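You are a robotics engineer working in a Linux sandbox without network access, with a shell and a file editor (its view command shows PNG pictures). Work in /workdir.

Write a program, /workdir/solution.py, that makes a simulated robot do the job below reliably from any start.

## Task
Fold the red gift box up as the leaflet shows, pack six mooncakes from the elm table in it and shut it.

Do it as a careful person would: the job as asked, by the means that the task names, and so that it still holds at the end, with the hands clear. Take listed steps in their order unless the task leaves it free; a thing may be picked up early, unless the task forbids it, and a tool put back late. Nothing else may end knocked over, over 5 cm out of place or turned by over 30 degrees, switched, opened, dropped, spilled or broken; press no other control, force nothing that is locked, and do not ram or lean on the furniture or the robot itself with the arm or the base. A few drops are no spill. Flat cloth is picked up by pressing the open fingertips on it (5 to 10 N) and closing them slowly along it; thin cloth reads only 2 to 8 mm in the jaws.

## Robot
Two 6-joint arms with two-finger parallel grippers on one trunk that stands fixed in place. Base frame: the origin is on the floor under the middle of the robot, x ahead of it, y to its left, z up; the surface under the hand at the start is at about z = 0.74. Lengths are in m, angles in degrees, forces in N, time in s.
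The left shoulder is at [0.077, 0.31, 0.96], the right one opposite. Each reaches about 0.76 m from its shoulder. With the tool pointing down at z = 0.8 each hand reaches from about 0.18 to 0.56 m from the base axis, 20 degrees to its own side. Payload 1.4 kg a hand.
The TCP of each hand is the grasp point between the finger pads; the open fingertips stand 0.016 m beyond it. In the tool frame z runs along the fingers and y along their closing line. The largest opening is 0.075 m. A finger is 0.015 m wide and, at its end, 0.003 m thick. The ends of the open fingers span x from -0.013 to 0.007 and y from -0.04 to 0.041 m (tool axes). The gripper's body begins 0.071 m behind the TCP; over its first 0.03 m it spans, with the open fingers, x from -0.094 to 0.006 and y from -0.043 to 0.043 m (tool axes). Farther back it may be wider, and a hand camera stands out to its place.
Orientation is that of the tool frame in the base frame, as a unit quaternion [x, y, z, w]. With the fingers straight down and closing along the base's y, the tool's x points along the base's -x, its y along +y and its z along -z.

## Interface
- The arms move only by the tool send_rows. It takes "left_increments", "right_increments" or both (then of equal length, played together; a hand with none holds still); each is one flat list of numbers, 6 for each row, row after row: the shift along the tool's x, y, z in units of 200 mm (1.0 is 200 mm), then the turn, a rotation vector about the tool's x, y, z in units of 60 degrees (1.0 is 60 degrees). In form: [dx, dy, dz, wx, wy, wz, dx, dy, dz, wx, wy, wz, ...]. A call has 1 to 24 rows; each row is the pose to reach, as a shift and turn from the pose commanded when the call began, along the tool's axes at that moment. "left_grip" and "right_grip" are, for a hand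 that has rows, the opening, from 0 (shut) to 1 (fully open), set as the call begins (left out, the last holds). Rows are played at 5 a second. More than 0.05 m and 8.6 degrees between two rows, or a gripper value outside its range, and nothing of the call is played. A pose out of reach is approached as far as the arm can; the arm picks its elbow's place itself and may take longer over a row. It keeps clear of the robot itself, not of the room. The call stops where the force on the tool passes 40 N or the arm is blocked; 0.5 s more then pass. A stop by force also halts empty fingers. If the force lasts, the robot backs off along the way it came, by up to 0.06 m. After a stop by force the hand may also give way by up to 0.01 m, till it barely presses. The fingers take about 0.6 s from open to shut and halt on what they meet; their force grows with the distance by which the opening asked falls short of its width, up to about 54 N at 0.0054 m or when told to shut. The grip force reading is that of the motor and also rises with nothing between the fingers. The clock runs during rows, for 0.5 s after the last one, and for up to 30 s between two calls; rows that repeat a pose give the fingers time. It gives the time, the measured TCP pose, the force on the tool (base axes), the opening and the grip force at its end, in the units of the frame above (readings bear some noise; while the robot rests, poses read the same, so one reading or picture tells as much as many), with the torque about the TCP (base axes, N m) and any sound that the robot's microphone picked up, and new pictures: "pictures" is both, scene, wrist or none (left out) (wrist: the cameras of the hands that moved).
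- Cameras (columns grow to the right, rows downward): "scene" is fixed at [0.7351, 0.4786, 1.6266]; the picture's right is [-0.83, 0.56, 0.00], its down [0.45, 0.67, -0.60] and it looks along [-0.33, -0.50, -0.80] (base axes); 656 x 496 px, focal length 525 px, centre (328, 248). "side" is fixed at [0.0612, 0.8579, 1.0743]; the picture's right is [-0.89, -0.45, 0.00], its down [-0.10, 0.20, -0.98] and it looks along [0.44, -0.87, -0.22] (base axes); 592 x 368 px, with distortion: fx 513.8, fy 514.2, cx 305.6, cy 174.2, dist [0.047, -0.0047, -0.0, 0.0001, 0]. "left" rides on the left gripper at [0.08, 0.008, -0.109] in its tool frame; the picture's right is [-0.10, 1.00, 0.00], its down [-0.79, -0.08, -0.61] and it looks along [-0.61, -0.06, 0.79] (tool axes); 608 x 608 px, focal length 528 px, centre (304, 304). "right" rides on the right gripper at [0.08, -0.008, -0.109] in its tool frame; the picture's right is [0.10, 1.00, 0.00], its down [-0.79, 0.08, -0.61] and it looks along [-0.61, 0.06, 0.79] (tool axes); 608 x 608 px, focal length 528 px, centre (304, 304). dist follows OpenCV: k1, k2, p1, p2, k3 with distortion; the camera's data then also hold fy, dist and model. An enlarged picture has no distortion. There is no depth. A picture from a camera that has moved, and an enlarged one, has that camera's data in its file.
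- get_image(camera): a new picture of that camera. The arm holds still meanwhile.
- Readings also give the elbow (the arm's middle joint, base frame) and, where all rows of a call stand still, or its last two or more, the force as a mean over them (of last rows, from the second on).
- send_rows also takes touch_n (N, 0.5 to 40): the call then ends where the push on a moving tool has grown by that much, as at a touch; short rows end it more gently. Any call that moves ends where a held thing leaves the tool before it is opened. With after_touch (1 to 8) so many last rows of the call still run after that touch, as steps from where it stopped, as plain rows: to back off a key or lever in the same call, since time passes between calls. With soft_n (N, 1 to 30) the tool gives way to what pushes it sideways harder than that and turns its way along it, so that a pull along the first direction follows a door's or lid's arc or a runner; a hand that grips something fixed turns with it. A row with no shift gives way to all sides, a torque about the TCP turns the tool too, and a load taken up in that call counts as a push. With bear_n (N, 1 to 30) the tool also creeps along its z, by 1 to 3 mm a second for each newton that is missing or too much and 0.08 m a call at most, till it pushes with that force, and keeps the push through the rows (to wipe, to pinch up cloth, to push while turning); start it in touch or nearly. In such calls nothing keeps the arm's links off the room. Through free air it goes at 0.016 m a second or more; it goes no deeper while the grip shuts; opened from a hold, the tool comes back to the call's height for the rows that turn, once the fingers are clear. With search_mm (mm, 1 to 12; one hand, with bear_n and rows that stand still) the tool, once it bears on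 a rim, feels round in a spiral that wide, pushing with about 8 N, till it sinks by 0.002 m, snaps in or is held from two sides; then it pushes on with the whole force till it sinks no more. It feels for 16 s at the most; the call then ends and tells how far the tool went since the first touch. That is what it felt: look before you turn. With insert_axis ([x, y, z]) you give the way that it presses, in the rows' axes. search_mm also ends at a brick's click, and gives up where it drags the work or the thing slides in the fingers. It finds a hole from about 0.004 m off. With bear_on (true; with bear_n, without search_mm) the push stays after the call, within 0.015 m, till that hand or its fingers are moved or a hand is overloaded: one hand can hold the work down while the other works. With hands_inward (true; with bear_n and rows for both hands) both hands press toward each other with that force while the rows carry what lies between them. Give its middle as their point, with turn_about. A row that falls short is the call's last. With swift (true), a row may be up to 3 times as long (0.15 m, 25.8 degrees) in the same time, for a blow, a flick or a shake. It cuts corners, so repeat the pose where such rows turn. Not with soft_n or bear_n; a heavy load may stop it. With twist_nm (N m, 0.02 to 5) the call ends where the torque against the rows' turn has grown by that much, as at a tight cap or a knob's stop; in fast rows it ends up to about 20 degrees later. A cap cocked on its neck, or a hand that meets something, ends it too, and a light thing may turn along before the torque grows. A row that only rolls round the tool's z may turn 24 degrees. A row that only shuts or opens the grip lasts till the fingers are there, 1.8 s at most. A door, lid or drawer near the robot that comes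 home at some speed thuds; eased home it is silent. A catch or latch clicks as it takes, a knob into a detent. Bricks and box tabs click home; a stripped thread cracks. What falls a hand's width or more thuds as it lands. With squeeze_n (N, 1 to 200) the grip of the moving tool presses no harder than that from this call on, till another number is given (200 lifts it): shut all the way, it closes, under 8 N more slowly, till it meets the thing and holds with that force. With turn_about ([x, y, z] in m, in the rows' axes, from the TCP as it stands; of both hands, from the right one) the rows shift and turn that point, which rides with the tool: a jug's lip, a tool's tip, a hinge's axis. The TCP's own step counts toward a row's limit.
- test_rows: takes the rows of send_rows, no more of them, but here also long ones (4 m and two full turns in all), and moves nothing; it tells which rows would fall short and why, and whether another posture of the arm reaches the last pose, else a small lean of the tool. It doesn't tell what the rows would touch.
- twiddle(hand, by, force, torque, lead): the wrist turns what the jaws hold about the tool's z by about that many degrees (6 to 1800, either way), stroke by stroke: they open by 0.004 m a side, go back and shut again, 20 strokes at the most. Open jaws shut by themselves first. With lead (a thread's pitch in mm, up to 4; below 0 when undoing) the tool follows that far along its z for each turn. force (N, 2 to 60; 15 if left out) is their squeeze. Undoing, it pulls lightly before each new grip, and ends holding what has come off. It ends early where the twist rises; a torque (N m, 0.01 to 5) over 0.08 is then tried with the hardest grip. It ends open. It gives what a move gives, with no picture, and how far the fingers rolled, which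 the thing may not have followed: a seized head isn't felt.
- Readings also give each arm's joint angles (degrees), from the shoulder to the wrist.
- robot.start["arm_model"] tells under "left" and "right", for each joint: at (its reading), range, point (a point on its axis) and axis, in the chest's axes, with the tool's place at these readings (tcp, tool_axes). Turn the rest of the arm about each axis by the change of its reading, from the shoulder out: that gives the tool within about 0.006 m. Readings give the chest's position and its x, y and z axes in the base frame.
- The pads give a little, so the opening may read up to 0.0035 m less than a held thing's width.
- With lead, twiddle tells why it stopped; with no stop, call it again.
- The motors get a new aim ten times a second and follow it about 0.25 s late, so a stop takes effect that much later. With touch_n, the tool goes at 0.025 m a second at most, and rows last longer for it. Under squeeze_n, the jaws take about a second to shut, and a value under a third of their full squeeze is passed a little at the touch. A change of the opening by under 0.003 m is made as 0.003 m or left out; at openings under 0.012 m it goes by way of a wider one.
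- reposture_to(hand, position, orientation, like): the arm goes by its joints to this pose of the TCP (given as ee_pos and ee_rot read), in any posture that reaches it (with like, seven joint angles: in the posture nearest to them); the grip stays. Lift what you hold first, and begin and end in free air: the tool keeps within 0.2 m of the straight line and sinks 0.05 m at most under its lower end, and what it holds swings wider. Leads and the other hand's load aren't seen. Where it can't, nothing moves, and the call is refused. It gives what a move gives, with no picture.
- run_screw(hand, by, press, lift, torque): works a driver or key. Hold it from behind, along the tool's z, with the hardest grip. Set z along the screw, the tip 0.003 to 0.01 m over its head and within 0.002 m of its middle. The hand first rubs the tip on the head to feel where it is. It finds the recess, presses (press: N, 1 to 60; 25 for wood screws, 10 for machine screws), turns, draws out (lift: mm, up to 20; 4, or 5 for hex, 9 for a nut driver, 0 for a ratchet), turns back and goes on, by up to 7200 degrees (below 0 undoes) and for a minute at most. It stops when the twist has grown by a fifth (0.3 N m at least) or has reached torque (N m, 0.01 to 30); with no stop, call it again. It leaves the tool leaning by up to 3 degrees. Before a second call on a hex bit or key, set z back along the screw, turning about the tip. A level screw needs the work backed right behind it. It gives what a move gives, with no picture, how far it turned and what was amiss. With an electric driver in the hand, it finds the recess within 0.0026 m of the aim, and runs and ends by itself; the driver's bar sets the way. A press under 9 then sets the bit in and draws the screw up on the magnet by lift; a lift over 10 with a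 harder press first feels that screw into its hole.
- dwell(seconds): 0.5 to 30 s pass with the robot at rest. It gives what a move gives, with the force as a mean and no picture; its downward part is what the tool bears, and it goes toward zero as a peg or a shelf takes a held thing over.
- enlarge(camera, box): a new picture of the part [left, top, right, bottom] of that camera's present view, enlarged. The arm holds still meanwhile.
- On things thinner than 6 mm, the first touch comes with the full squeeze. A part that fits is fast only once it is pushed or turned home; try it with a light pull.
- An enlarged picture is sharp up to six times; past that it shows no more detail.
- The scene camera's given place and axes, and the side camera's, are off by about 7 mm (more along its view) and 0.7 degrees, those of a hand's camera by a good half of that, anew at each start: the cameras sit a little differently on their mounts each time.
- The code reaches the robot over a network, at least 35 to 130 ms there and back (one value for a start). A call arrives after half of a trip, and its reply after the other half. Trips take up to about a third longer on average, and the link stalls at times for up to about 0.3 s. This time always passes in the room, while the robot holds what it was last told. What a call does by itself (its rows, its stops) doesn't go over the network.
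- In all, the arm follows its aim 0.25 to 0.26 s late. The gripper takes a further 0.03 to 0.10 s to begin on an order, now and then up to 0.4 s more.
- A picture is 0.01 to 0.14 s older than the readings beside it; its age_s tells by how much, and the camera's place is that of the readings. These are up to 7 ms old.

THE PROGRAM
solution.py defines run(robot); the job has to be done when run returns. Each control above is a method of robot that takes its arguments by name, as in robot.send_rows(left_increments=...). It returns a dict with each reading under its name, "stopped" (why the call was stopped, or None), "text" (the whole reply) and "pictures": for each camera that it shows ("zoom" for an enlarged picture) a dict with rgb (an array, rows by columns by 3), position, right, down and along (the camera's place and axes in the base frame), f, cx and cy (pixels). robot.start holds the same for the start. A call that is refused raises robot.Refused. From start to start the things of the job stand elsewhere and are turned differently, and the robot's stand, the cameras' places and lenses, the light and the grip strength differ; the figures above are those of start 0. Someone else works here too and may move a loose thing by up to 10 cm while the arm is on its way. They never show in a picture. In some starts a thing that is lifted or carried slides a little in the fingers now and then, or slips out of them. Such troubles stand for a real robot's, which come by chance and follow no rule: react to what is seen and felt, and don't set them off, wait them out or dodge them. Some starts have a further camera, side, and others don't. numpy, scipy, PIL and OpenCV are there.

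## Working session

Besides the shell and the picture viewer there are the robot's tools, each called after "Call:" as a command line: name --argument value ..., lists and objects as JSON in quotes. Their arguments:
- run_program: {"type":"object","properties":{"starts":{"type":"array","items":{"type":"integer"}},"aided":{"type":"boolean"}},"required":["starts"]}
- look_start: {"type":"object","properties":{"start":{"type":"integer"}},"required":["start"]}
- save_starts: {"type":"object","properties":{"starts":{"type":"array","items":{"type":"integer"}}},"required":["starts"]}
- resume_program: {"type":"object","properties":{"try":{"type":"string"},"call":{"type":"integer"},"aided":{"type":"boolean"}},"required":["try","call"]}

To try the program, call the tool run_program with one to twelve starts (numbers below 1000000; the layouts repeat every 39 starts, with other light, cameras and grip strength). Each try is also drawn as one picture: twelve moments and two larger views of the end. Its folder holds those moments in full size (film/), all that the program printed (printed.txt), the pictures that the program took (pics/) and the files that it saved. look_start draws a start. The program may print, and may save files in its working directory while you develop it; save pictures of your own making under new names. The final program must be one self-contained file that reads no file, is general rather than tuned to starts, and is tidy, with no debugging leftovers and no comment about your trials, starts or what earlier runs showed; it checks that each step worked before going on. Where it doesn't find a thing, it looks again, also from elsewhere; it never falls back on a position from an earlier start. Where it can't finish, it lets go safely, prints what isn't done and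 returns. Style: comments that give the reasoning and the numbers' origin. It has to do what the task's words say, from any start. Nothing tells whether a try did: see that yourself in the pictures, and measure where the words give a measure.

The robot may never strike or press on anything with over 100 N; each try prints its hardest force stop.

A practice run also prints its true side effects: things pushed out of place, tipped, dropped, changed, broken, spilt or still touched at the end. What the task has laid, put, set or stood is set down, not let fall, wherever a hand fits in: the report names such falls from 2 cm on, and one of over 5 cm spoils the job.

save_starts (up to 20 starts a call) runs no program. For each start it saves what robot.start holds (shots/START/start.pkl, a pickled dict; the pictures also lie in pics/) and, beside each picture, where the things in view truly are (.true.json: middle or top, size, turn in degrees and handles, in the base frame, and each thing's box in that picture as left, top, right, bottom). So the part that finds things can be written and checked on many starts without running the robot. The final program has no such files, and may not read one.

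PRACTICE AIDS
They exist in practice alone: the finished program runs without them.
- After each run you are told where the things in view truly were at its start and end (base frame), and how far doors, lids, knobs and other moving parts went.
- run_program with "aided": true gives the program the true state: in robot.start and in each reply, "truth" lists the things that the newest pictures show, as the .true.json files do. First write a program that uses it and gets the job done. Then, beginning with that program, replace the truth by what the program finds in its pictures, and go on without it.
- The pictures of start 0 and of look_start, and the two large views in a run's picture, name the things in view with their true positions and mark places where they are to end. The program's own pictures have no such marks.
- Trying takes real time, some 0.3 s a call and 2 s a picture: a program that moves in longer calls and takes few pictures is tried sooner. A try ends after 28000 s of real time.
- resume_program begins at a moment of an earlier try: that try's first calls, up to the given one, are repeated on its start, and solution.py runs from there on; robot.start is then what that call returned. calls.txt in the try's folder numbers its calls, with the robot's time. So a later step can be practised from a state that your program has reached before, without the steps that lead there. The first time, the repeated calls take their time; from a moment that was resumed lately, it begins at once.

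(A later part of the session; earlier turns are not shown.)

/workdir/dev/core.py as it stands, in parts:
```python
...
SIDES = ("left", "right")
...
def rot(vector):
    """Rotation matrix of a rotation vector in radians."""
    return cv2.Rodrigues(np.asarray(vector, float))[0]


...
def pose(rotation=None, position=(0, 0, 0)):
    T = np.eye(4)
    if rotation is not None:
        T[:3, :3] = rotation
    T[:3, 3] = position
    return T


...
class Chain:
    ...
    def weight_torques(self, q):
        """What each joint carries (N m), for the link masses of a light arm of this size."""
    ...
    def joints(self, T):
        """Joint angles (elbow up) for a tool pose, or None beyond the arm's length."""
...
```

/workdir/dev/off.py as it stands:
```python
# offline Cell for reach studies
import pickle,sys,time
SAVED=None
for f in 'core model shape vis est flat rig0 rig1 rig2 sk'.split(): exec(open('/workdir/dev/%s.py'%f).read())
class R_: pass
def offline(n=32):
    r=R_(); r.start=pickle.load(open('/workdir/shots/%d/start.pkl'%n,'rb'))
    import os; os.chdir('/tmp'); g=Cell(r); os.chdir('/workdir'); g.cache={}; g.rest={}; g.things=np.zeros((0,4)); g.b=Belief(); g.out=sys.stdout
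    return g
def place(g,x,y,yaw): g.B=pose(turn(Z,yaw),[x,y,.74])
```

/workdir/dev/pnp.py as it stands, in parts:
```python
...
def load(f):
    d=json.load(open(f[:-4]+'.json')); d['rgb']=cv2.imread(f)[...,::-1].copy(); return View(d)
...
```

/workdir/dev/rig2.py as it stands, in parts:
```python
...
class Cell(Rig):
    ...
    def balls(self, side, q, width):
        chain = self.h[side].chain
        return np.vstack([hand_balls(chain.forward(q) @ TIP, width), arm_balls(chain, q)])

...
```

Call:
run_program --starts '[35,37,4,36,30,23]' --aided true

```text
start 35: the program ran to its end; ended at 109 s after 40 calls; force stops 0; side effects: none; picture: runs/088_start35/film.png
truly, at the start (base frame, m): red gift box middle [0.393, -0.033, 0.741], turned 178.0 degrees; mooncake middle [0.403, 0.214, 0.753], turned -48.0 degrees; red gift box inside top [0.393, -0.035, 0.743], turned 178.0 degrees; mooncake middle [0.507, -0.387, 0.753], turned 57.0 degrees; mooncake middle [0.426, -0.385, 0.753], turned -23.0 degrees; mooncake middle [0.323, -0.387, 0.753], turned -72.0 degrees; mooncake middle [0.512, 0.265, 0.753], turned 8.0 degrees; mooncake middle [0.283, 0.226, 0.753], turned -116.0 degrees; red gift box right back ear middle [0.273, -0.123, 0.741], turned to 0.0 degrees (shut 90.0, open 0.0); red gift box right lid wing middle [0.279, -0.216, 0.741], turned to 0.0 degrees (shut 90.0, open 0.0); red gift box right front ear middle [0.28, 0.068, 0.741], turned to 0.0 degrees (shut 90.0, open 0.0); red gift box back wall middle [0.39, -0.128, 0.741], turned to -0.0 degrees (shut 90.0, open 0.0); red gift box lid middle [0.387, -0.217, 0.741], turned to 0.0 degrees (shut 90.0, open 0.0); red gift box right side middle [0.276, -0.029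, 0.741], turned to 0.0 degrees (shut 90.0, open 0.0); red gift box wall top middle [0.398, 0.086, 0.741], turned to -0.0 degrees (shut 90.0, open 0.0); red gift box front wall middle [0.397, 0.062, 0.741], turned to -0.0 degrees (shut 90.0, open 0.0)
truly, at the end (base frame, m): red gift box middle [0.393, -0.033, 0.741], turned 178.0 degrees; mooncake middle [0.403, 0.214, 0.753], turned -48.0 degrees; red gift box inside top [0.393, -0.035, 0.743], turned 178.0 degrees; mooncake middle [0.507, -0.387, 0.753], turned 57.0 degrees; mooncake middle [0.426, -0.385, 0.753], turned -23.0 degrees; mooncake middle [0.323, -0.387, 0.753], turned -72.0 degrees; mooncake middle [0.512, 0.265, 0.753], turned 8.0 degrees; mooncake middle [0.283, 0.226, 0.753], turned -116.0 degrees; wide green plug middle [0.322, 0.509, 0.744], turned -107.0 degrees; green lead middle [0.343, 0.395, 0.742]; small green plug middle [0.364, 0.507, 0.744], turned 88.0 degrees; red gift box lid flap middle [0.384, -0.302, 0.741], turned to 0.0 degrees (shut 90.0, open 0.0); wide yellow plug middle [0.402, 0.509, 0.744], turned -21.0 degrees; red gift box right lid wing middle [0.279, -0.216, 0.741], turned to 0.0 degrees (shut 90.0, open 0.0); yellow lead middle [0.423, 0.395, 0.742]; small yellow plug middle [0.444, 0.507, 0.744], turned 83.0 degrees
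truly, parts that move: red gift box right back ear turns from 90 (shut) to 0 (open) degrees: 0 at the start, 0 to 0 on the way, 0 at the end; red gift box right lid wing turns from 90 (shut) to 0 (open) degrees: 0 at the start, 0 to 0 on the way, 0 at the end; red gift box right front ear turns from 90 (shut) to 0 (open) degrees: 0 at the start, 0 to 0 on the way, 0 at the end; red gift box back wall turns from 90 (shut) to 0 (open) degrees: -0 at the start, -0 to -0 on the way, -0 at the end; red gift box lid turns from 90 (shut) to 0 (open) degrees: 0 at the start, 0 to 0 on the way, 0 at the end; red gift box right side turns from 90 (shut) to 0 (open) degrees: 0 at the start, 0 to 0 on the way, 0 at the end; red gift box wall top turns from 90 (shut) to 0 (open) degrees: -0 at the start, -0 to -0 on the way, -0 at the end; red gift box front wall turns from 90 (shut) to 0 (open) degrees: -0 at the start, -0 to -0 on the way, -0 at the end

start 37: the program ran to its end; ended at 108 s after 38 calls; force stops 0; side effects: none; picture: runs/088_start37/film.png
truly, at the start (base frame, m): red gift box middle [0.417, 0.031, 0.741], turned -157.0 degrees; mooncake middle [0.37, -0.323, 0.753], turned -76.0 degrees; red gift box inside top [0.418, 0.029, 0.743], turned -157.0 degrees; mooncake middle [0.421, 0.315, 0.753], turned -20.0 degrees; mooncake middle [0.582, 0.298, 0.753], turned 25.0 degrees; mooncake middle [0.553, -0.317, 0.753], turned 40.0 degrees; mooncake middle [0.453, -0.32, 0.753], turned -25.0 degrees; mooncake middle [0.319, 0.246, 0.753], turned -77.0 degrees; wide green plug middle [0.322, 0.559, 0.744], turned -107.0 degrees; small green plug middle [0.364, 0.557, 0.744], turned 88.0 degrees; red gift box right back ear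 middle [0.347, -0.101, 0.741], turned to 0.0 degrees (shut 90.0, open 0.0); wide yellow plug middle [0.402, 0.559, 0.744], turned -21.0 degrees; green lead middle [0.343, 0.445, 0.742]; red gift box right lid wing middle [0.392, -0.183, 0.741], turned to 0.0 degrees (shut 90.0, open 0.0); red gift box right side middle [0.309, -0.015, 0.741], turned to 0.0 degrees (shut 90.0, open 0.0); small yellow plug middle [0.444, 0.557, 0.744], turned 83.0 degrees
truly, at the end (base frame, m): red gift box middle [0.417, 0.031, 0.741], turned -157.0 degrees; mooncake middle [0.37, -0.323, 0.753], turned -76.0 degrees; red gift box inside top [0.418, 0.029, 0.743], turned -157.0 degrees; mooncake middle [0.421, 0.315, 0.753], turned -20.0 degrees; mooncake middle [0.582, 0.298, 0.753], turned 25.0 degrees; mooncake middle [0.553, -0.317, 0.753], turned 40.0 degrees; mooncake middle [0.453, -0.32, 0.753], turned -25.0 degrees; mooncake middle [0.319, 0.246, 0.753], turned -77.0 degrees; green lead middle [0.343, 0.445, 0.742]; wide green plug middle [0.322, 0.559, 0.744], turned -107.0 degrees; small green plug middle [0.364, 0.557, 0.744], turned 88.0 degrees; yellow lead middle [0.423, 0.445, 0.742]; wide yellow plug middle [0.402, 0.559, 0.744], turned -21.0 degrees; red gift box right lid wing middle [0.392, -0.183, 0.741], turned to 0.0 degrees (shut 90.0, open 0.0); small yellow plug middle [0.444, 0.557, 0.744], turned 83.0 degrees; red gift box lid flap middle [0.523, -0.217, 0.741], turned to 0.0 degrees (shut 90.0, open 0.0)
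truly, parts that move: red gift box right back ear turns from 90 (shut) to 0 (open) degrees: 0 at the start, 0 to 0 on the way, 0 at the end; red gift box right lid wing turns from 90 (shut) to 0 (open) degrees: 0 at the start, 0 to 0 on the way, 0 at the end; red gift box right side turns from 90 (shut) to 0 (open) degrees: 0 at the start, 0 to 0 on the way, 0 at the end; red gift box back wall turns from 90 (shut) to 0 (open) degrees: -0 at the start, -0 to -0 on the way, -0 at the end; red gift box lid turns from 90 (shut) to 0 (open) degrees: 0 at the start, 0 to 0 on the way, 0 at the end; red gift box right front ear turns from 90 (shut) to 0 (open) degrees: 0 at the start, 0 to 0 on the way, 0 at the end; red gift box front wall turns from 90 (shut) to 0 (open) degrees: -0 at the start, -0 to -0 on the way, -0 at the end; red gift box wall top turns from 90 (shut) to 0 (open) degrees: -0 at the start, -0 to -0 on the way, -0 at the end

start 4: the program ran to its end; ended at 102 s after 38 calls; force stops 0; side effects: none; picture: runs/088_start4/film.png
truly, at the start (base frame, m): red gift box middle [0.331, -0.004, 0.741], turned -150.0 degrees; mooncake middle [0.464, 0.241, 0.753], turned 18.0 degrees; red gift box inside top [0.332, -0.005, 0.743], turned -150.0 degrees; mooncake middle [0.394, -0.388, 0.753], turned -14.0 degrees; mooncake middle [0.318, 0.231, 0.753], turned -89.0 degrees; mooncake middle [0.323, -0.401, 0.753], turned -1.0 degrees; mooncake middle [0.256, -0.248, 0.753], turned -44.0 degrees; mooncake middle [0.386, 0.26, 0.753], turned -10.0 degrees; red gift box wall top middle [0.272, 0.099, 0.741], turned to -0.0 degrees (shut 90.0, open 0.0); red gift box inner wall middle [0.261, 0.12, 0.741], turned to 0.0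 degrees (shut 90.0, open 0.0); red gift box front wall middle [0.284, 0.079, 0.741], turned to -0.0 degrees (shut 90.0, open 0.0); red gift box left front ear middle [0.385, 0.138, 0.741], turned to 0.0 degrees (shut 90.0, open 0.0); red gift box right back ear middle [0.277, -0.143, 0.741], turned to 0.0 degrees (shut 90.0, open 0.0); red gift box back wall middle [0.379, -0.086, 0.741], turned to -0.0 degrees (shut 90.0, open 0.0); red gift box right lid wing middle [0.332, -0.219, 0.741], turned to 0.0 degrees (shut 90.0, open 0.0); red gift box right side middle [0.23, -0.062, 0.741], turned to 0.0 degrees (shut 90.0, open 0.0)
truly, at the end (base frame, m): red gift box middle [0.331, -0.004, 0.741], turned -150.0 degrees; mooncake middle [0.464, 0.241, 0.753], turned 18.0 degrees; red gift box inside top [0.332, -0.005, 0.743], turned -150.0 degrees; mooncake middle [0.394, -0.388, 0.753], turned -14.0 degrees; mooncake middle [0.318, 0.231, 0.753], turned -89.0 degrees; mooncake middle [0.323, -0.401, 0.753], turned -1.0 degrees; mooncake middle [0.256, -0.248, 0.753], turned -44.0 degrees; mooncake middle [0.386, 0.26, 0.753], turned -10.0 degrees; wide green plug middle [0.272, 0.509, 0.744], turned -107.0 degrees; green lead middle [0.293, 0.395, 0.742]; small green plug middle [0.314, 0.507, 0.744], turned 88.0 degrees; wide yellow plug middle [0.352, 0.509, 0.744], turned -21.0 degrees; yellow lead middle [0.373, 0.395, 0.742]; small yellow plug middle [0.394, 0.507, 0.744], turned 83.0 degrees; pocket torch middle [0.468, 0.514, 0.804], turned -90.0 degrees; red gift box right lid wing middle [0.332, -0.219, 0.741], turned to 0.0 degrees (shut 90.0, open 0.0)
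truly, parts that move: red gift box wall top turns from 90 (shut) to 0 (open) degrees: -0 at the start, -0 to -0 on the way, -0 at the end; red gift box inner wall turns from 90 (shut) to 0 (open) degrees: 0 at the start, 0 to 0 on the way, 0 at the end; red gift box front wall turns from 90 (shut) to 0 (open) degrees: -0 at the start, -0 to -0 on the way, -0 at the end; red gift box left front ear turns from 90 (shut) to 0 (open) degrees: 0 at the start, 0 to 0 on the way, 0 at the end; red gift box right back ear turns from 90 (shut) to 0 (open) degrees: 0 at the start, 0 to 0 on the way, 0 at the end; red gift box back wall turns from 90 (shut) to 0 (open) degrees: -0 at the start, -0 to -0 on the way, -0 at the end; red gift box right lid wing turns from 90 (shut) to 0 (open) degrees: 0 at the start, 0 to 0 on the way, 0 at the end; red gift box right side turns from 90 (shut) to 0 (open) degrees: 0 at the start, 0 to 0 on the way, 0 at the end

start 36: the program ran to its end; ended at 111 s after 40 calls; force stops 0; side effects: none; picture: runs/088_start36/film.png
truly, at the start (base frame, m): red gift box middle [0.538, 0.086, 0.741], turned -164.0 degrees; mooncake middle [0.457, -0.246, 0.753], turned -43.0 degrees; red gift box inside top [0.539, 0.085, 0.743], turned -164.0 degrees; mooncake middle [0.55, -0.263, 0.753], turned -21.0 degrees; mooncake middle [0.681, -0.25, 0.753], turned 10.0 degrees; mooncake middle [0.542, 0.345, 0.753], turned -34.0 degrees; mooncake middle [0.663, 0.298, 0.753], turned 11.0 degrees; mooncake middle [0.44, 0.291, 0.753], turned -55.0 degrees; red gift box right front ear middle [0.4, 0.147, 0.741], turned to 0.0 degrees (shut 90.0, open 0.0); red gift box right side middle [0.426, 0.055, 0.741], turned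 to 0.0 degrees (shut 90.0, open 0.0); red gift box right back ear middle [0.451, -0.036, 0.741], turned to 0.0 degrees (shut 90.0, open 0.0); red gift box inner wall middle [0.5, 0.223, 0.741], turned to 0.0 degrees (shut 90.0, open 0.0); red gift box right lid wing middle [0.486, -0.123, 0.741], turned to 0.0 degrees (shut 90.0, open 0.0); red gift box wall top middle [0.506, 0.201, 0.741], turned to -0.0 degrees (shut 90.0, open 0.0); red gift box front wall middle [0.513, 0.178, 0.741], turned to -0.0 degrees (shut 90.0, open 0.0); red gift box back wall middle [0.564, -0.005, 0.741], turned to -0.0 degrees (shut 90.0, open 0.0)
truly, at the end (base frame, m): red gift box middle [0.538, 0.086, 0.741], turned -164.0 degrees; mooncake middle [0.457, -0.246, 0.753], turned -43.0 degrees; red gift box inside top [0.539, 0.085, 0.743], turned -164.0 degrees; mooncake middle [0.55, -0.263, 0.753], turned -21.0 degrees; mooncake middle [0.681, -0.25, 0.753], turned 10.0 degrees; mooncake middle [0.542, 0.345, 0.753], turned -34.0 degrees; mooncake middle [0.663, 0.298, 0.753], turned 11.0 degrees; mooncake middle [0.44, 0.291, 0.753], turned -55.0 degrees; green lead middle [0.443, 0.495, 0.742]; red gift box right lid wing middle [0.486, -0.123, 0.741], turned to 0.0 degrees (shut 90.0, open 0.0); wide green plug middle [0.422, 0.609, 0.744], turned -107.0 degrees; red gift box lid flap middle [0.612, -0.173, 0.741], turned to 0.0 degrees (shut 90.0, open 0.0); small green plug middle [0.464, 0.607, 0.744], turned 88.0 degrees; red gift box right back ear middle [0.451, -0.036, 0.741], turned to 0.0 degrees (shut 90.0, open 0.0); yellow lead middle [0.523, 0.495, 0.742]; wide yellow plug middle [0.502, 0.609, 0.744], turned -21.0 degrees
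truly, parts that move: red gift box right front ear turns from 90 (shut) to 0 (open) degrees: 0 at the start, 0 to 0 on the way, 0 at the end; red gift box right side turns from 90 (shut) to 0 (open) degrees: 0 at the start, 0 to 0 on the way, 0 at the end; red gift box right back ear turns from 90 (shut) to 0 (open) degrees: 0 at the start, 0 to 0 on the way, 0 at the end; red gift box inner wall turns from 90 (shut) to 0 (open) degrees: 0 at the start, 0 to 0 on the way, 0 at the end; red gift box right lid wing turns from 90 (shut) to 0 (open) degrees: 0 at the start, 0 to 0 on the way, 0 at the end; red gift box wall top turns from 90 (shut) to 0 (open) degrees: -0 at the start, -0 to -0 on the way, -0 at the end; red gift box front wall turns from 90 (shut) to 0 (open) degrees: -0 at the start, -0 to -0 on the way, -0 at the end; red gift box back wall turns from 90 (shut) to 0 (open) degrees: -0 at the start, -0 to -0 on the way, -0 at the end

start 30: the program ran to its end; ended at 102 s after 39 calls; force stops 0; side effects: none; picture: runs/088_start30/film.png
truly, at the start (base frame, m): red gift box middle [0.402, -0.026, 0.741], turned 150.0 degrees; mooncake middle [0.268, 0.15, 0.753], turned -78.0 degrees; red gift box inside top [0.401, -0.028, 0.743], turned 150.0 degrees; mooncake middle [0.641, -0.33, 0.753], turned 11.0 degrees; mooncake middle [0.54, 0.173, 0.753], turned 30.0 degrees; mooncake middle [0.41, -0.345, 0.753], turned -31.0 degrees; mooncake middle [0.498, -0.226, 0.753], turned -49.0 degrees; mooncake middle [0.452, 0.232, 0.753], turned -69.0 degrees; small green plug middle [0.364, 0.507, 0.744], turned 88.0 degrees; wide green plug middle [0.322, 0.509, 0.744], turned -107.0 degrees; wide yellow plug middle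 [0.402, 0.509, 0.744], turned -21.0 degrees; red gift box lid middle [0.309, -0.185, 0.741], turned to 0.0 degrees (shut 90.0, open 0.0); red gift box lid flap middle [0.267, -0.259, 0.741], turned to 0.0 degrees (shut 90.0, open 0.0); red gift box left lid wing middle [0.401, -0.242, 0.741], turned to 0.0 degrees (shut 90.0, open 0.0); pocket torch middle [0.518, 0.514, 0.804], turned -90.0 degrees; small yellow plug middle [0.444, 0.507, 0.744], turned 83.0 degrees
truly, at the end (base frame, m): red gift box middle [0.402, -0.026, 0.741], turned 150.0 degrees; mooncake middle [0.268, 0.15, 0.753], turned -78.0 degrees; red gift box inside top [0.401, -0.028, 0.743], turned 150.0 degrees; mooncake middle [0.641, -0.33, 0.753], turned 11.0 degrees; mooncake middle [0.54, 0.173, 0.753], turned 30.0 degrees; mooncake middle [0.41, -0.345, 0.753], turned -31.0 degrees; mooncake middle [0.498, -0.226, 0.753], turned -49.0 degrees; mooncake middle [0.452, 0.232, 0.753], turned -69.0 degrees; wide green plug middle [0.322, 0.509, 0.744], turned -107.0 degrees; green lead middle [0.343, 0.395, 0.742]; red gift box lid flap middle [0.267, -0.259, 0.741], turned to 0.0 degrees (shut 90.0, open 0.0); small green plug middle [0.364, 0.507, 0.744], turned 88.0 degrees; wide yellow plug middle [0.402, 0.509, 0.744], turned -21.0 degrees; yellow lead middle [0.423, 0.395, 0.742]; red gift box left lid wing middle [0.401, -0.242, 0.741], turned to 0.0 degrees (shut 90.0, open 0.0); small yellow plug middle [0.444, 0.507, 0.744], turned 83.0 degrees
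truly, parts that move: red gift box lid turns from 90 (shut) to 0 (open) degrees: 0 at the start, 0 to 0 on the way, 0 at the end; red gift box lid flap turns from 90 (shut) to 0 (open) degrees: 0 at the start, 0 to 0 on the way, 0 at the end; red gift box left lid wing turns from 90 (shut) to 0 (open) degrees: 0 at the start, 0 to 0 on the way, 0 at the end; red gift box back wall turns from 90 (shut) to 0 (open) degrees: -0 at the start, -0 to -0 on the way, -0 at the end; red gift box right lid wing turns from 90 (shut) to 0 (open) degrees: 0 at the start, 0 to 0 on the way, 0 at the end; red gift box left back ear turns from 90 (shut) to 0 (open) degrees: 0 at the start, 0 to 0 on the way, 0 at the end; red gift box right back ear turns from 90 (shut) to 0 (open) degrees: 0 at the start, 0 to 0 on the way, 0 at the end; red gift box right side turns from 90 (shut) to 0 (open) degrees: 0 at the start, 0 to 0 on the way, 0 at the end

start 23: the program ran to its end; ended at 109 s after 39 calls; force stops 0; side effects: none; picture: runs/088_start23/film.png
truly, at the start (base frame, m): red gift box middle [0.395, 0.015, 0.741], turned -178.0 degrees; mooncake middle [0.535, 0.204, 0.753], turned 13.0 degrees; red gift box inside top [0.395, 0.014, 0.743], turned -178.0 degrees; mooncake middle [0.427, -0.329, 0.753], turned -3.0 degrees; mooncake middle [0.36, 0.245, 0.753], turned -59.0 degrees; mooncake middle [0.456, 0.286, 0.753], turned -50.0 degrees; mooncake middle [0.345, -0.336, 0.753], turned -62.0 degrees; mooncake middle [0.599, -0.279, 0.753], turned 54.0 degrees; red gift box right lid wing middle [0.294, -0.175, 0.741], turned to 0.0 degrees (shut 90.0, open 0.0); red gift box right back ear middle [0.281, -0.082, 0.741], turned to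 0.0 degrees (shut 90.0, open 0.0); red gift box lid middle [0.401, -0.169, 0.741], turned to 0.0 degrees (shut 90.0, open 0.0); red gift box right front ear middle [0.276, 0.108, 0.741], turned to 0.0 degrees (shut 90.0, open 0.0); red gift box back wall middle [0.398, -0.08, 0.741], turned to -0.0 degrees (shut 90.0, open 0.0); red gift box right side middle [0.278, 0.012, 0.741], turned to 0.0 degrees (shut 90.0, open 0.0); red gift box lid flap middle [0.403, -0.254, 0.741], turned to 0.0 degrees (shut 90.0, open 0.0); red gift box front wall middle [0.393, 0.11, 0.741], turned to -0.0 degrees (shut 90.0, open 0.0)
truly, at the end (base frame, m): red gift box middle [0.395, 0.015, 0.741], turned -178.0 degrees; mooncake middle [0.535, 0.204, 0.753], turned 13.0 degrees; red gift box inside top [0.395, 0.014, 0.743], turned -178.0 degrees; mooncake middle [0.427, -0.329, 0.753], turned -3.0 degrees; mooncake middle [0.36, 0.245, 0.753], turned -59.0 degrees; mooncake middle [0.456, 0.286, 0.753], turned -50.0 degrees; mooncake middle [0.345, -0.336, 0.753], turned -62.0 degrees; mooncake middle [0.599, -0.279, 0.753], turned 54.0 degrees; red gift box lid flap middle [0.403, -0.254, 0.741], turned to 0.0 degrees (shut 90.0, open 0.0); green lead middle [0.343, 0.445, 0.742]; wide green plug middle [0.322, 0.559, 0.744], turned -107.0 degrees; small green plug middle [0.364, 0.557, 0.744], turned 88.0 degrees; red gift box right lid wing middle [0.294, -0.175, 0.741], turned to 0.0 degrees (shut 90.0, open 0.0); yellow lead middle [0.423, 0.445, 0.742]; wide yellow plug middle [0.402, 0.559, 0.744], turned -21.0 degrees; red gift box lid middle [0.401, -0.169, 0.741], turned to 0.0 degrees (shut 90.0, open 0.0)
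truly, parts that move: red gift box right lid wing turns from 90 (shut) to 0 (open) degrees: 0 at the start, 0 to 0 on the way, 0 at the end; red gift box right back ear turns from 90 (shut) to 0 (open) degrees: 0 at the start, 0 to 0 on the way, 0 at the end; red gift box lid turns from 90 (shut) to 0 (open) degrees: 0 at the start, 0 to 0 on the way, 0 at the end; red gift box right front ear turns from 90 (shut) to 0 (open) degrees: 0 at the start, 0 to 0 on the way, 0 at the end; red gift box back wall turns from 90 (shut) to 0 (open) degrees: -0 at the start, -0 to -0 on the way, -0 at the end; red gift box right side turns from 90 (shut) to 0 (open) degrees: 0 at the start, 0 to 0 on the way, 0 at the end; red gift box lid flap turns from 90 (shut) to 0 (open) degrees: 0 at the start, 0 to 0 on the way, 0 at the end; red gift box front wall turns from 90 (shut) to 0 (open) degrees: -0 at the start, -0 to -0 on the way, -0 at the end
```

```bash
cd /workdir; ls runs/088*; cat runs/088*/out.txt
```

```text
runs/088_start23:
calls.txt
data.pkl
film
film.png
log.pkl
out.txt
pics
printed.txt
solution.py

runs/088_start30:
calls.txt
data.pkl
film
film.png
log.pkl
out.txt
pics
printed.txt
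solution.py

runs/088_start35:
calls.txt
data.pkl
film
film.png
log.pkl
out.txt
pics
printed.txt
solution.py

runs/088_start36:
calls.txt
data.pkl
film
film.png
log.pkl
out.txt
pics
printed.txt
solution.py

runs/088_start37:
calls.txt
data.pkl
film
film.png
log.pkl
out.txt
pics
printed.txt
solution.py

runs/088_start4:
calls.txt
data.pkl
film
film.png
log.pkl
out.txt
pics
printed.txt
solution.py
2 STOPPED stopped in row 11 (right hand): the arm was blocked (forearm on something outside); the commanded pose is now the measured one
39 STOPPED stopped in row 13 (right hand): the arm was blocked; the commanded pose is now the measured one
2 STOPPED stopped in row 9 (right hand): the arm was blocked; the commanded pose is now the measured one
39 STOPPED stopped in row 14 (right hand): the arm was blocked; the commanded pose is now the measured one
2 STOPPED stopped in row 11 (right hand): the arm was blocked; the commanded pose is now the measured one
40 STOPPED stopped in row 13 (right hand): the arm was blocked (forearm on something outside); the commanded pose is now the measured one
2 STOPPED stopped in row 11 (right hand): the arm was blocked (hand on something outside); the commanded pose is now the measured one
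40 STOPPED stopped in row 21 (right hand): the arm was blocked; the commanded pose is now the measured one
2 STOPPED stopped in row 12 (right hand): the arm was blocked (hand on something outside); the commanded pose is now the measured one
38 STOPPED stopped in row 20 (right hand): the arm was blocked (hand on something outside); the commanded pose is now the measured one
2 STOPPED stopped in row 12 (right hand): the arm was blocked; the commanded pose is now the measured one
```

```bash
cd /workdir; cat > /tmp/t.py <<'E'
exec(open('/workdir/dev/off.py').read())
import glob
np.set_printoptions(precision=2,suppress=True,linewidth=200)
g=offline(35); ch={s:g.h[s].chain for s in SIDES}
rows={}
for d in sorted(glob.glob('/workdir/runs/088*')):
    log=pickle.load(open(d+'/log.pkl','rb')); st=d.split('start')[1]
    for p,e in zip(log,log[1:]):
        if e['r']['stopped']:
            b=g.balls('right',e['q']['right'],.075); i=(b[:,1]-b[:,3]).argmin(); print(st,e['read']['right'][:3,3],i,b[i],'%.3f'%(b[i,1]-b[i,3]),e['r']['right_ft_force']); continue
        if e['name']=='dwell':
            for s in SIDES:
                dq=e['q'][s]-p['q'][s]
                if abs(dq).max()>.15: print('  creep',st,s,dq)
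        if e['name']!='send_rows': continue
        for side in SIDES:
            inc=e['kw'].get(side+'_increments')
            if inc is None or len(inc)==144: continue
            c=ch[side]; qc=c.joints(e['cmd'][side]); qr=c.joints(e['read'][side])
            qs=np.array([c.joints(p['cmd'][side])]+[c.joints(p['cmd'][side]@pose(rot(r[3:]*np.radians(60)),r[:3]*.2)) for r in np.array(inc).reshape(-1,6)])
            if len(qs)<4: continue
            rows.setdefault((st,side),[]).append((qr-qc,np.clip((qs[-1]-qs[0]),-1,1),c.weight_torques(qc),qs[-2]-qs[-3],qc,e['read'][side][:3,3]-e['cmd'][side][:3,3]))
for k,v in sorted(rows.items()):
    E,S,W,V,Q,D=map(np.array,zip(*v)); print(k,len(v),'sd',E.std(0),'mean',E.mean(0),'sign',(E*S).mean(0),'mm',(D*1000).std(0),(D*1000).mean(0))
E,S,W,V,Q,D=map(np.array,zip(*sum(rows.values(),[])))
for j in range(6):
    A=np.column_stack([S[:,j],W[:,j]*(j not in(0,5)),np.ones(len(E)),V[:,j]]); x=np.linalg.lstsq(A,E[:,j],rcond=None)[0]; print(j+1,x,E[:,j].std().round(2),(E[:,j]-A@x).std().round(2))
for k in [('35','right'),('37','left')]:
    for r in rows[k]: print(r[0],r[3].round(0))
E
python3 /tmp/t.py
```

```text
23 [ 0.27 -0.39  0.98] 71 [ 0.31 -0.47  1.03  0.01] -0.484 [1.5, 0.9, -0.3]
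  creep 23 left [ 0.1  0.1 -0.2  0.1  0.   0. ]
23 [ 0.31 -0.4   0.95] 71 [ 0.36 -0.47  1.01  0.01] -0.485 [-0.2, -0.1, -1.0]
30 [ 0.22 -0.42  0.97] 71 [ 0.25 -0.51  1.02  0.01] -0.523 [0.3, 0.7, 0.2]
  creep 30 right [ 0.   0.  -0.2  0.1  0.   0. ]
30 [ 0.24 -0.43  0.96] 71 [ 0.28 -0.51  1.01  0.01] -0.525 [0.2, 1.4, -0.3]
35 [ 0.22 -0.43  0.98] 71 [ 0.25 -0.51  1.03  0.01] -0.523 [1.3, 0.4, -0.2]
35 [ 0.24 -0.43  0.97] 71 [ 0.28 -0.51  1.02  0.01] -0.522 [0.2, 1.0, 0.1]
36 [ 0.29 -0.34  0.99] 71 [ 0.34 -0.42  1.04  0.01] -0.433 [0.6, 1.7, -0.2]
36 [ 0.35 -0.34  0.95] 71 [ 0.39 -0.42  1.    0.01] -0.434 [1.0, 1.4, -0.8]
37 [ 0.27 -0.39  0.97] 71 [ 0.31 -0.47  1.02  0.01] -0.484 [0.2, 0.2, -0.5]
  creep 37 right [ 0.   0.1 -0.2  0.1  0.   0. ]
37 [ 0.29 -0.4   0.96] 71 [ 0.33 -0.47  1.02  0.01] -0.485 [1.5, 0.8, -0.2]
4 [ 0.23 -0.43  0.97] 71 [ 0.26 -0.52  1.03  0.01] -0.527 [-0.7, 0.9, 0.4]
('23', 'left') 13 sd [0.29 0.48 0.56 0.41 0.32 0.31] mean [-0.03 -0.23 -0.67  0.84  0.02  0.12] sign [-0.21 -0.34 -0.3  -0.28 -0.27 -0.23] mm [1.07 1.37 1.22] [0.63 0.13 3.76]
('23', 'right') 12 sd [0.39 0.61 0.4  0.42 0.6  0.24] mean [-1.85  1.39 -0.4   0.23  0.18 -0.14] sign [ 0.2  -0.2  -0.19 -0.04 -0.41 -0.1 ] mm [3.69 2.75 2.02] [ 7.25 -9.67 -6.47]
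('30', 'left') 13 sd [0.19 0.28 0.36 0.21 0.25 0.18] mean [ 0.18  0.16  0.22 -0.16  0.03 -0.23] sign [-0.09 -0.22 -0.18 -0.12 -0.14  0.06] mm [1.54 0.84 1.3 ] [-1.21  0.21 -1.99]
('30', 'right') 13 sd [0.15 0.31 0.42 0.31 0.23 0.21] mean [-0.43  0.06  0.65 -0.53  0.44 -0.1 ] sign [-0.12 -0.14 -0.25 -0.2  -0.12 -0.04] mm [0.65 0.86 1.25] [ 1.66 -3.95 -3.18]
('35', 'left') 12 sd [0.21 0.29 0.37 0.46 0.26 0.27] mean [ 0.49 -0.24 -0.15  0.51  0.01  0.46] sign [-0.08 -0.17 -0.26 -0.4  -0.21 -0.27] mm [0.38 0.83 1.28] [-2.77 -1.82  1.48]
('35', 'right') 12 sd [0.22 0.35 0.34 0.37 0.29 0.31] mean [-0.43  0.18  0.13 -0.33  0.19 -0.05] sign [-0.06 -0.27 -0.19  0.05 -0.22 -0.21] mm [0.89 0.74 0.96] [ 2.15 -2.26 -1.2 ]
('36', 'left') 13 sd [0.16 0.42 0.44 0.41 0.28 0.25] mean [ 0.29  0.11  0.37 -0.25  0.17  0.07] sign [-0.18 -0.37 -0.33 -0.21 -0.22 -0.18] mm [0.82 0.88 1.39] [-1.54 -1.04 -2.2 ]
('36', 'right') 13 sd [0.13 0.45 0.56 0.44 0.39 0.31] mean [-1.77  1.08  0.25  0.15  0.69 -0.22] sign [-0.5  -0.09 -0.26 -0.34 -0.1  -0.21] mm [2.93 2.37 2.58] [  6.23 -15.53 -10.15]
('37', 'left') 14 sd [0.24 0.3  0.4  0.41 0.18 0.35] mean [ 0.09 -0.34  0.04  0.46 -0.07 -0.03] sign [-0.07 -0.21 -0.2  -0.27 -0.09 -0.15] mm [1.19 1.18 0.88] [-1.26  0.37  1.1 ]
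('37', 'right') 13 sd [0.23 0.28 0.37 0.34 0.37 0.27] mean [-0.9   0.34 -0.02  0.24  0.16 -0.08] sign [-0.24 -0.11  0.01 -0.1  -0.25 -0.22] mm [1.96 1.95 1.15] [ 2.51 -5.88 -2.43]
('4', 'left') 14 sd [0.15 0.28 0.29 0.24 0.28 0.18] mean [-0.13  0.23 -0.09  0.08  0.11  0.07] sign [-0.1  -0.26 -0.24 -0.16 -0.2  -0.12] mm [0.44 0.91 1.11] [ 0.71  0.82 -1.02]
('4', 'right') 14 sd [1.77 0.36 0.32 0.53 0.26 0.31] mean [ 0.25  0.16  0.13 -0.13  0.17 -0.16] sign [-0.54 -0.23 -0.2   0.05 -0.15 -0.17] mm [2.12 6.57 1.24] [ 2.05  0.33 -1.36]
1 [-0.1   0.   -0.36 -0.04] 0.93 0.91
2 [-0.23  0.1  -0.46 -0.07] 0.61 0.51
3 [-0.15 -0.03  0.2  -0.02] 0.53 0.48
4 [-0.1   0.4  -0.14  0.01] 0.54 0.51
5 [-0.11  0.74  0.18  0.  ] 0.38 0.31
6 [-0.13 -0.   -0.05 -0.01] 0.33 0.28
[-0.22  0.18 -0.19 -0.06  0.42 -0.08] [-2.  0.  0. -1. -3.  4.]
[-0.72  0.75  0.07 -1.1  -0.17 -0.3 ] [-2. -8. 10. -5.  3.  0.]
[-0.59  0.07 -0.04  0.09  0.12 -0.04] [  2.   8. -11.   6.   1.  -1.]
[-0.71  0.55 -0.2  -0.09 -0.02 -0.3 ] [ 0. -1.  3. -0.  1.  7.]
[-0.23  0.33  0.12 -0.38  0.3  -0.08] [-3. -2.  3. -2. -2.  3.]
[-0.71 -0.35  0.9  -1.07 -0.2  -0.75] [ 8.  1. -2.  3.  4.  7.]
[-0.14 -0.33  0.69 -0.38  0.6   0.52] [-6.  2. -6.  2. -4. -4.]
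[-0.58  0.56 -0.04 -0.31  0.14 -0.07] [-0. -3.  4. -2.  0. -8.]
[-0.16 -0.08 -0.05 -0.14  0.52  0.31] [-6.  1.  3. -6. -4. -0.]
[-0.46 -0.1   0.45 -0.35  0.02 -0.11] [ 4.  3. -4.  3.  3.  9.]
[-0.18  0.51 -0.13 -0.25  0.65  0.19] [-3. -3.  4. -3. -5. -7.]
[-0.52  0.04  0.03  0.02 -0.09  0.15] [ 2.  6. -9.  8.  5. -1.]
[ 0.16 -0.99  0.47  0.45 -0.51  0.02] [ 6.  1.  0. -2.  1.  6.]
[ 0.11 -0.04 -0.29  0.5   0.09 -0.01] [ -6.  -5.   4.  -2.  -5. -12.]
[ 0.06 -0.81  0.84 -0.17  0.15  0.04] [-0.  7. -9.  5. -6. -2.]
[ 0.02  0.05 -0.6   0.9  -0.1   0.31] [ 1. -3.  3. -1.  3. -6.]
[-0.03 -0.41  0.16  0.11 -0.21 -0.21] [ 0.  2. -3.  1.  0.  8.]
[ 0.05 -0.25 -0.11  0.69  0.03 -0.19] [-0. -4.  5. -3. -1. -7.]
[ 0.26 -0.36  0.06  0.59 -0.19  0.31] [ 2.  2. -1. -0.  3. -5.]
[ 0.3  -0.51  0.31  0.15 -0.02  0.17] [-1.  1. -3.  3. -1.  6.]
[-0.29  0.01 -0.05  0.33 -0.21 -0.44] [ 1. -0. -1.  1. -1.  7.]
[-0.14 -0.35 -0.66  1.55  0.02 -0.54] [-7. -4.  7. -5. -6. -8.]
[-0.05 -0.25 -0.1   0.64  0.06 -0.36] [-0.  5. -8.  6. -0.  5.]
[ 0.08 -0.5   0.46  0.07 -0.26  0.14] [ 1.  2. -3.  1.  2. -6.]
[ 0.02  0.07 -0.11  0.44 -0.01 -0.48] [-1. -2.  2. -0. -2.  6.]
[ 0.77 -0.37  0.19  0.17  0.1   0.78] [-6. -2.  1.  1.  1. -5.]
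```

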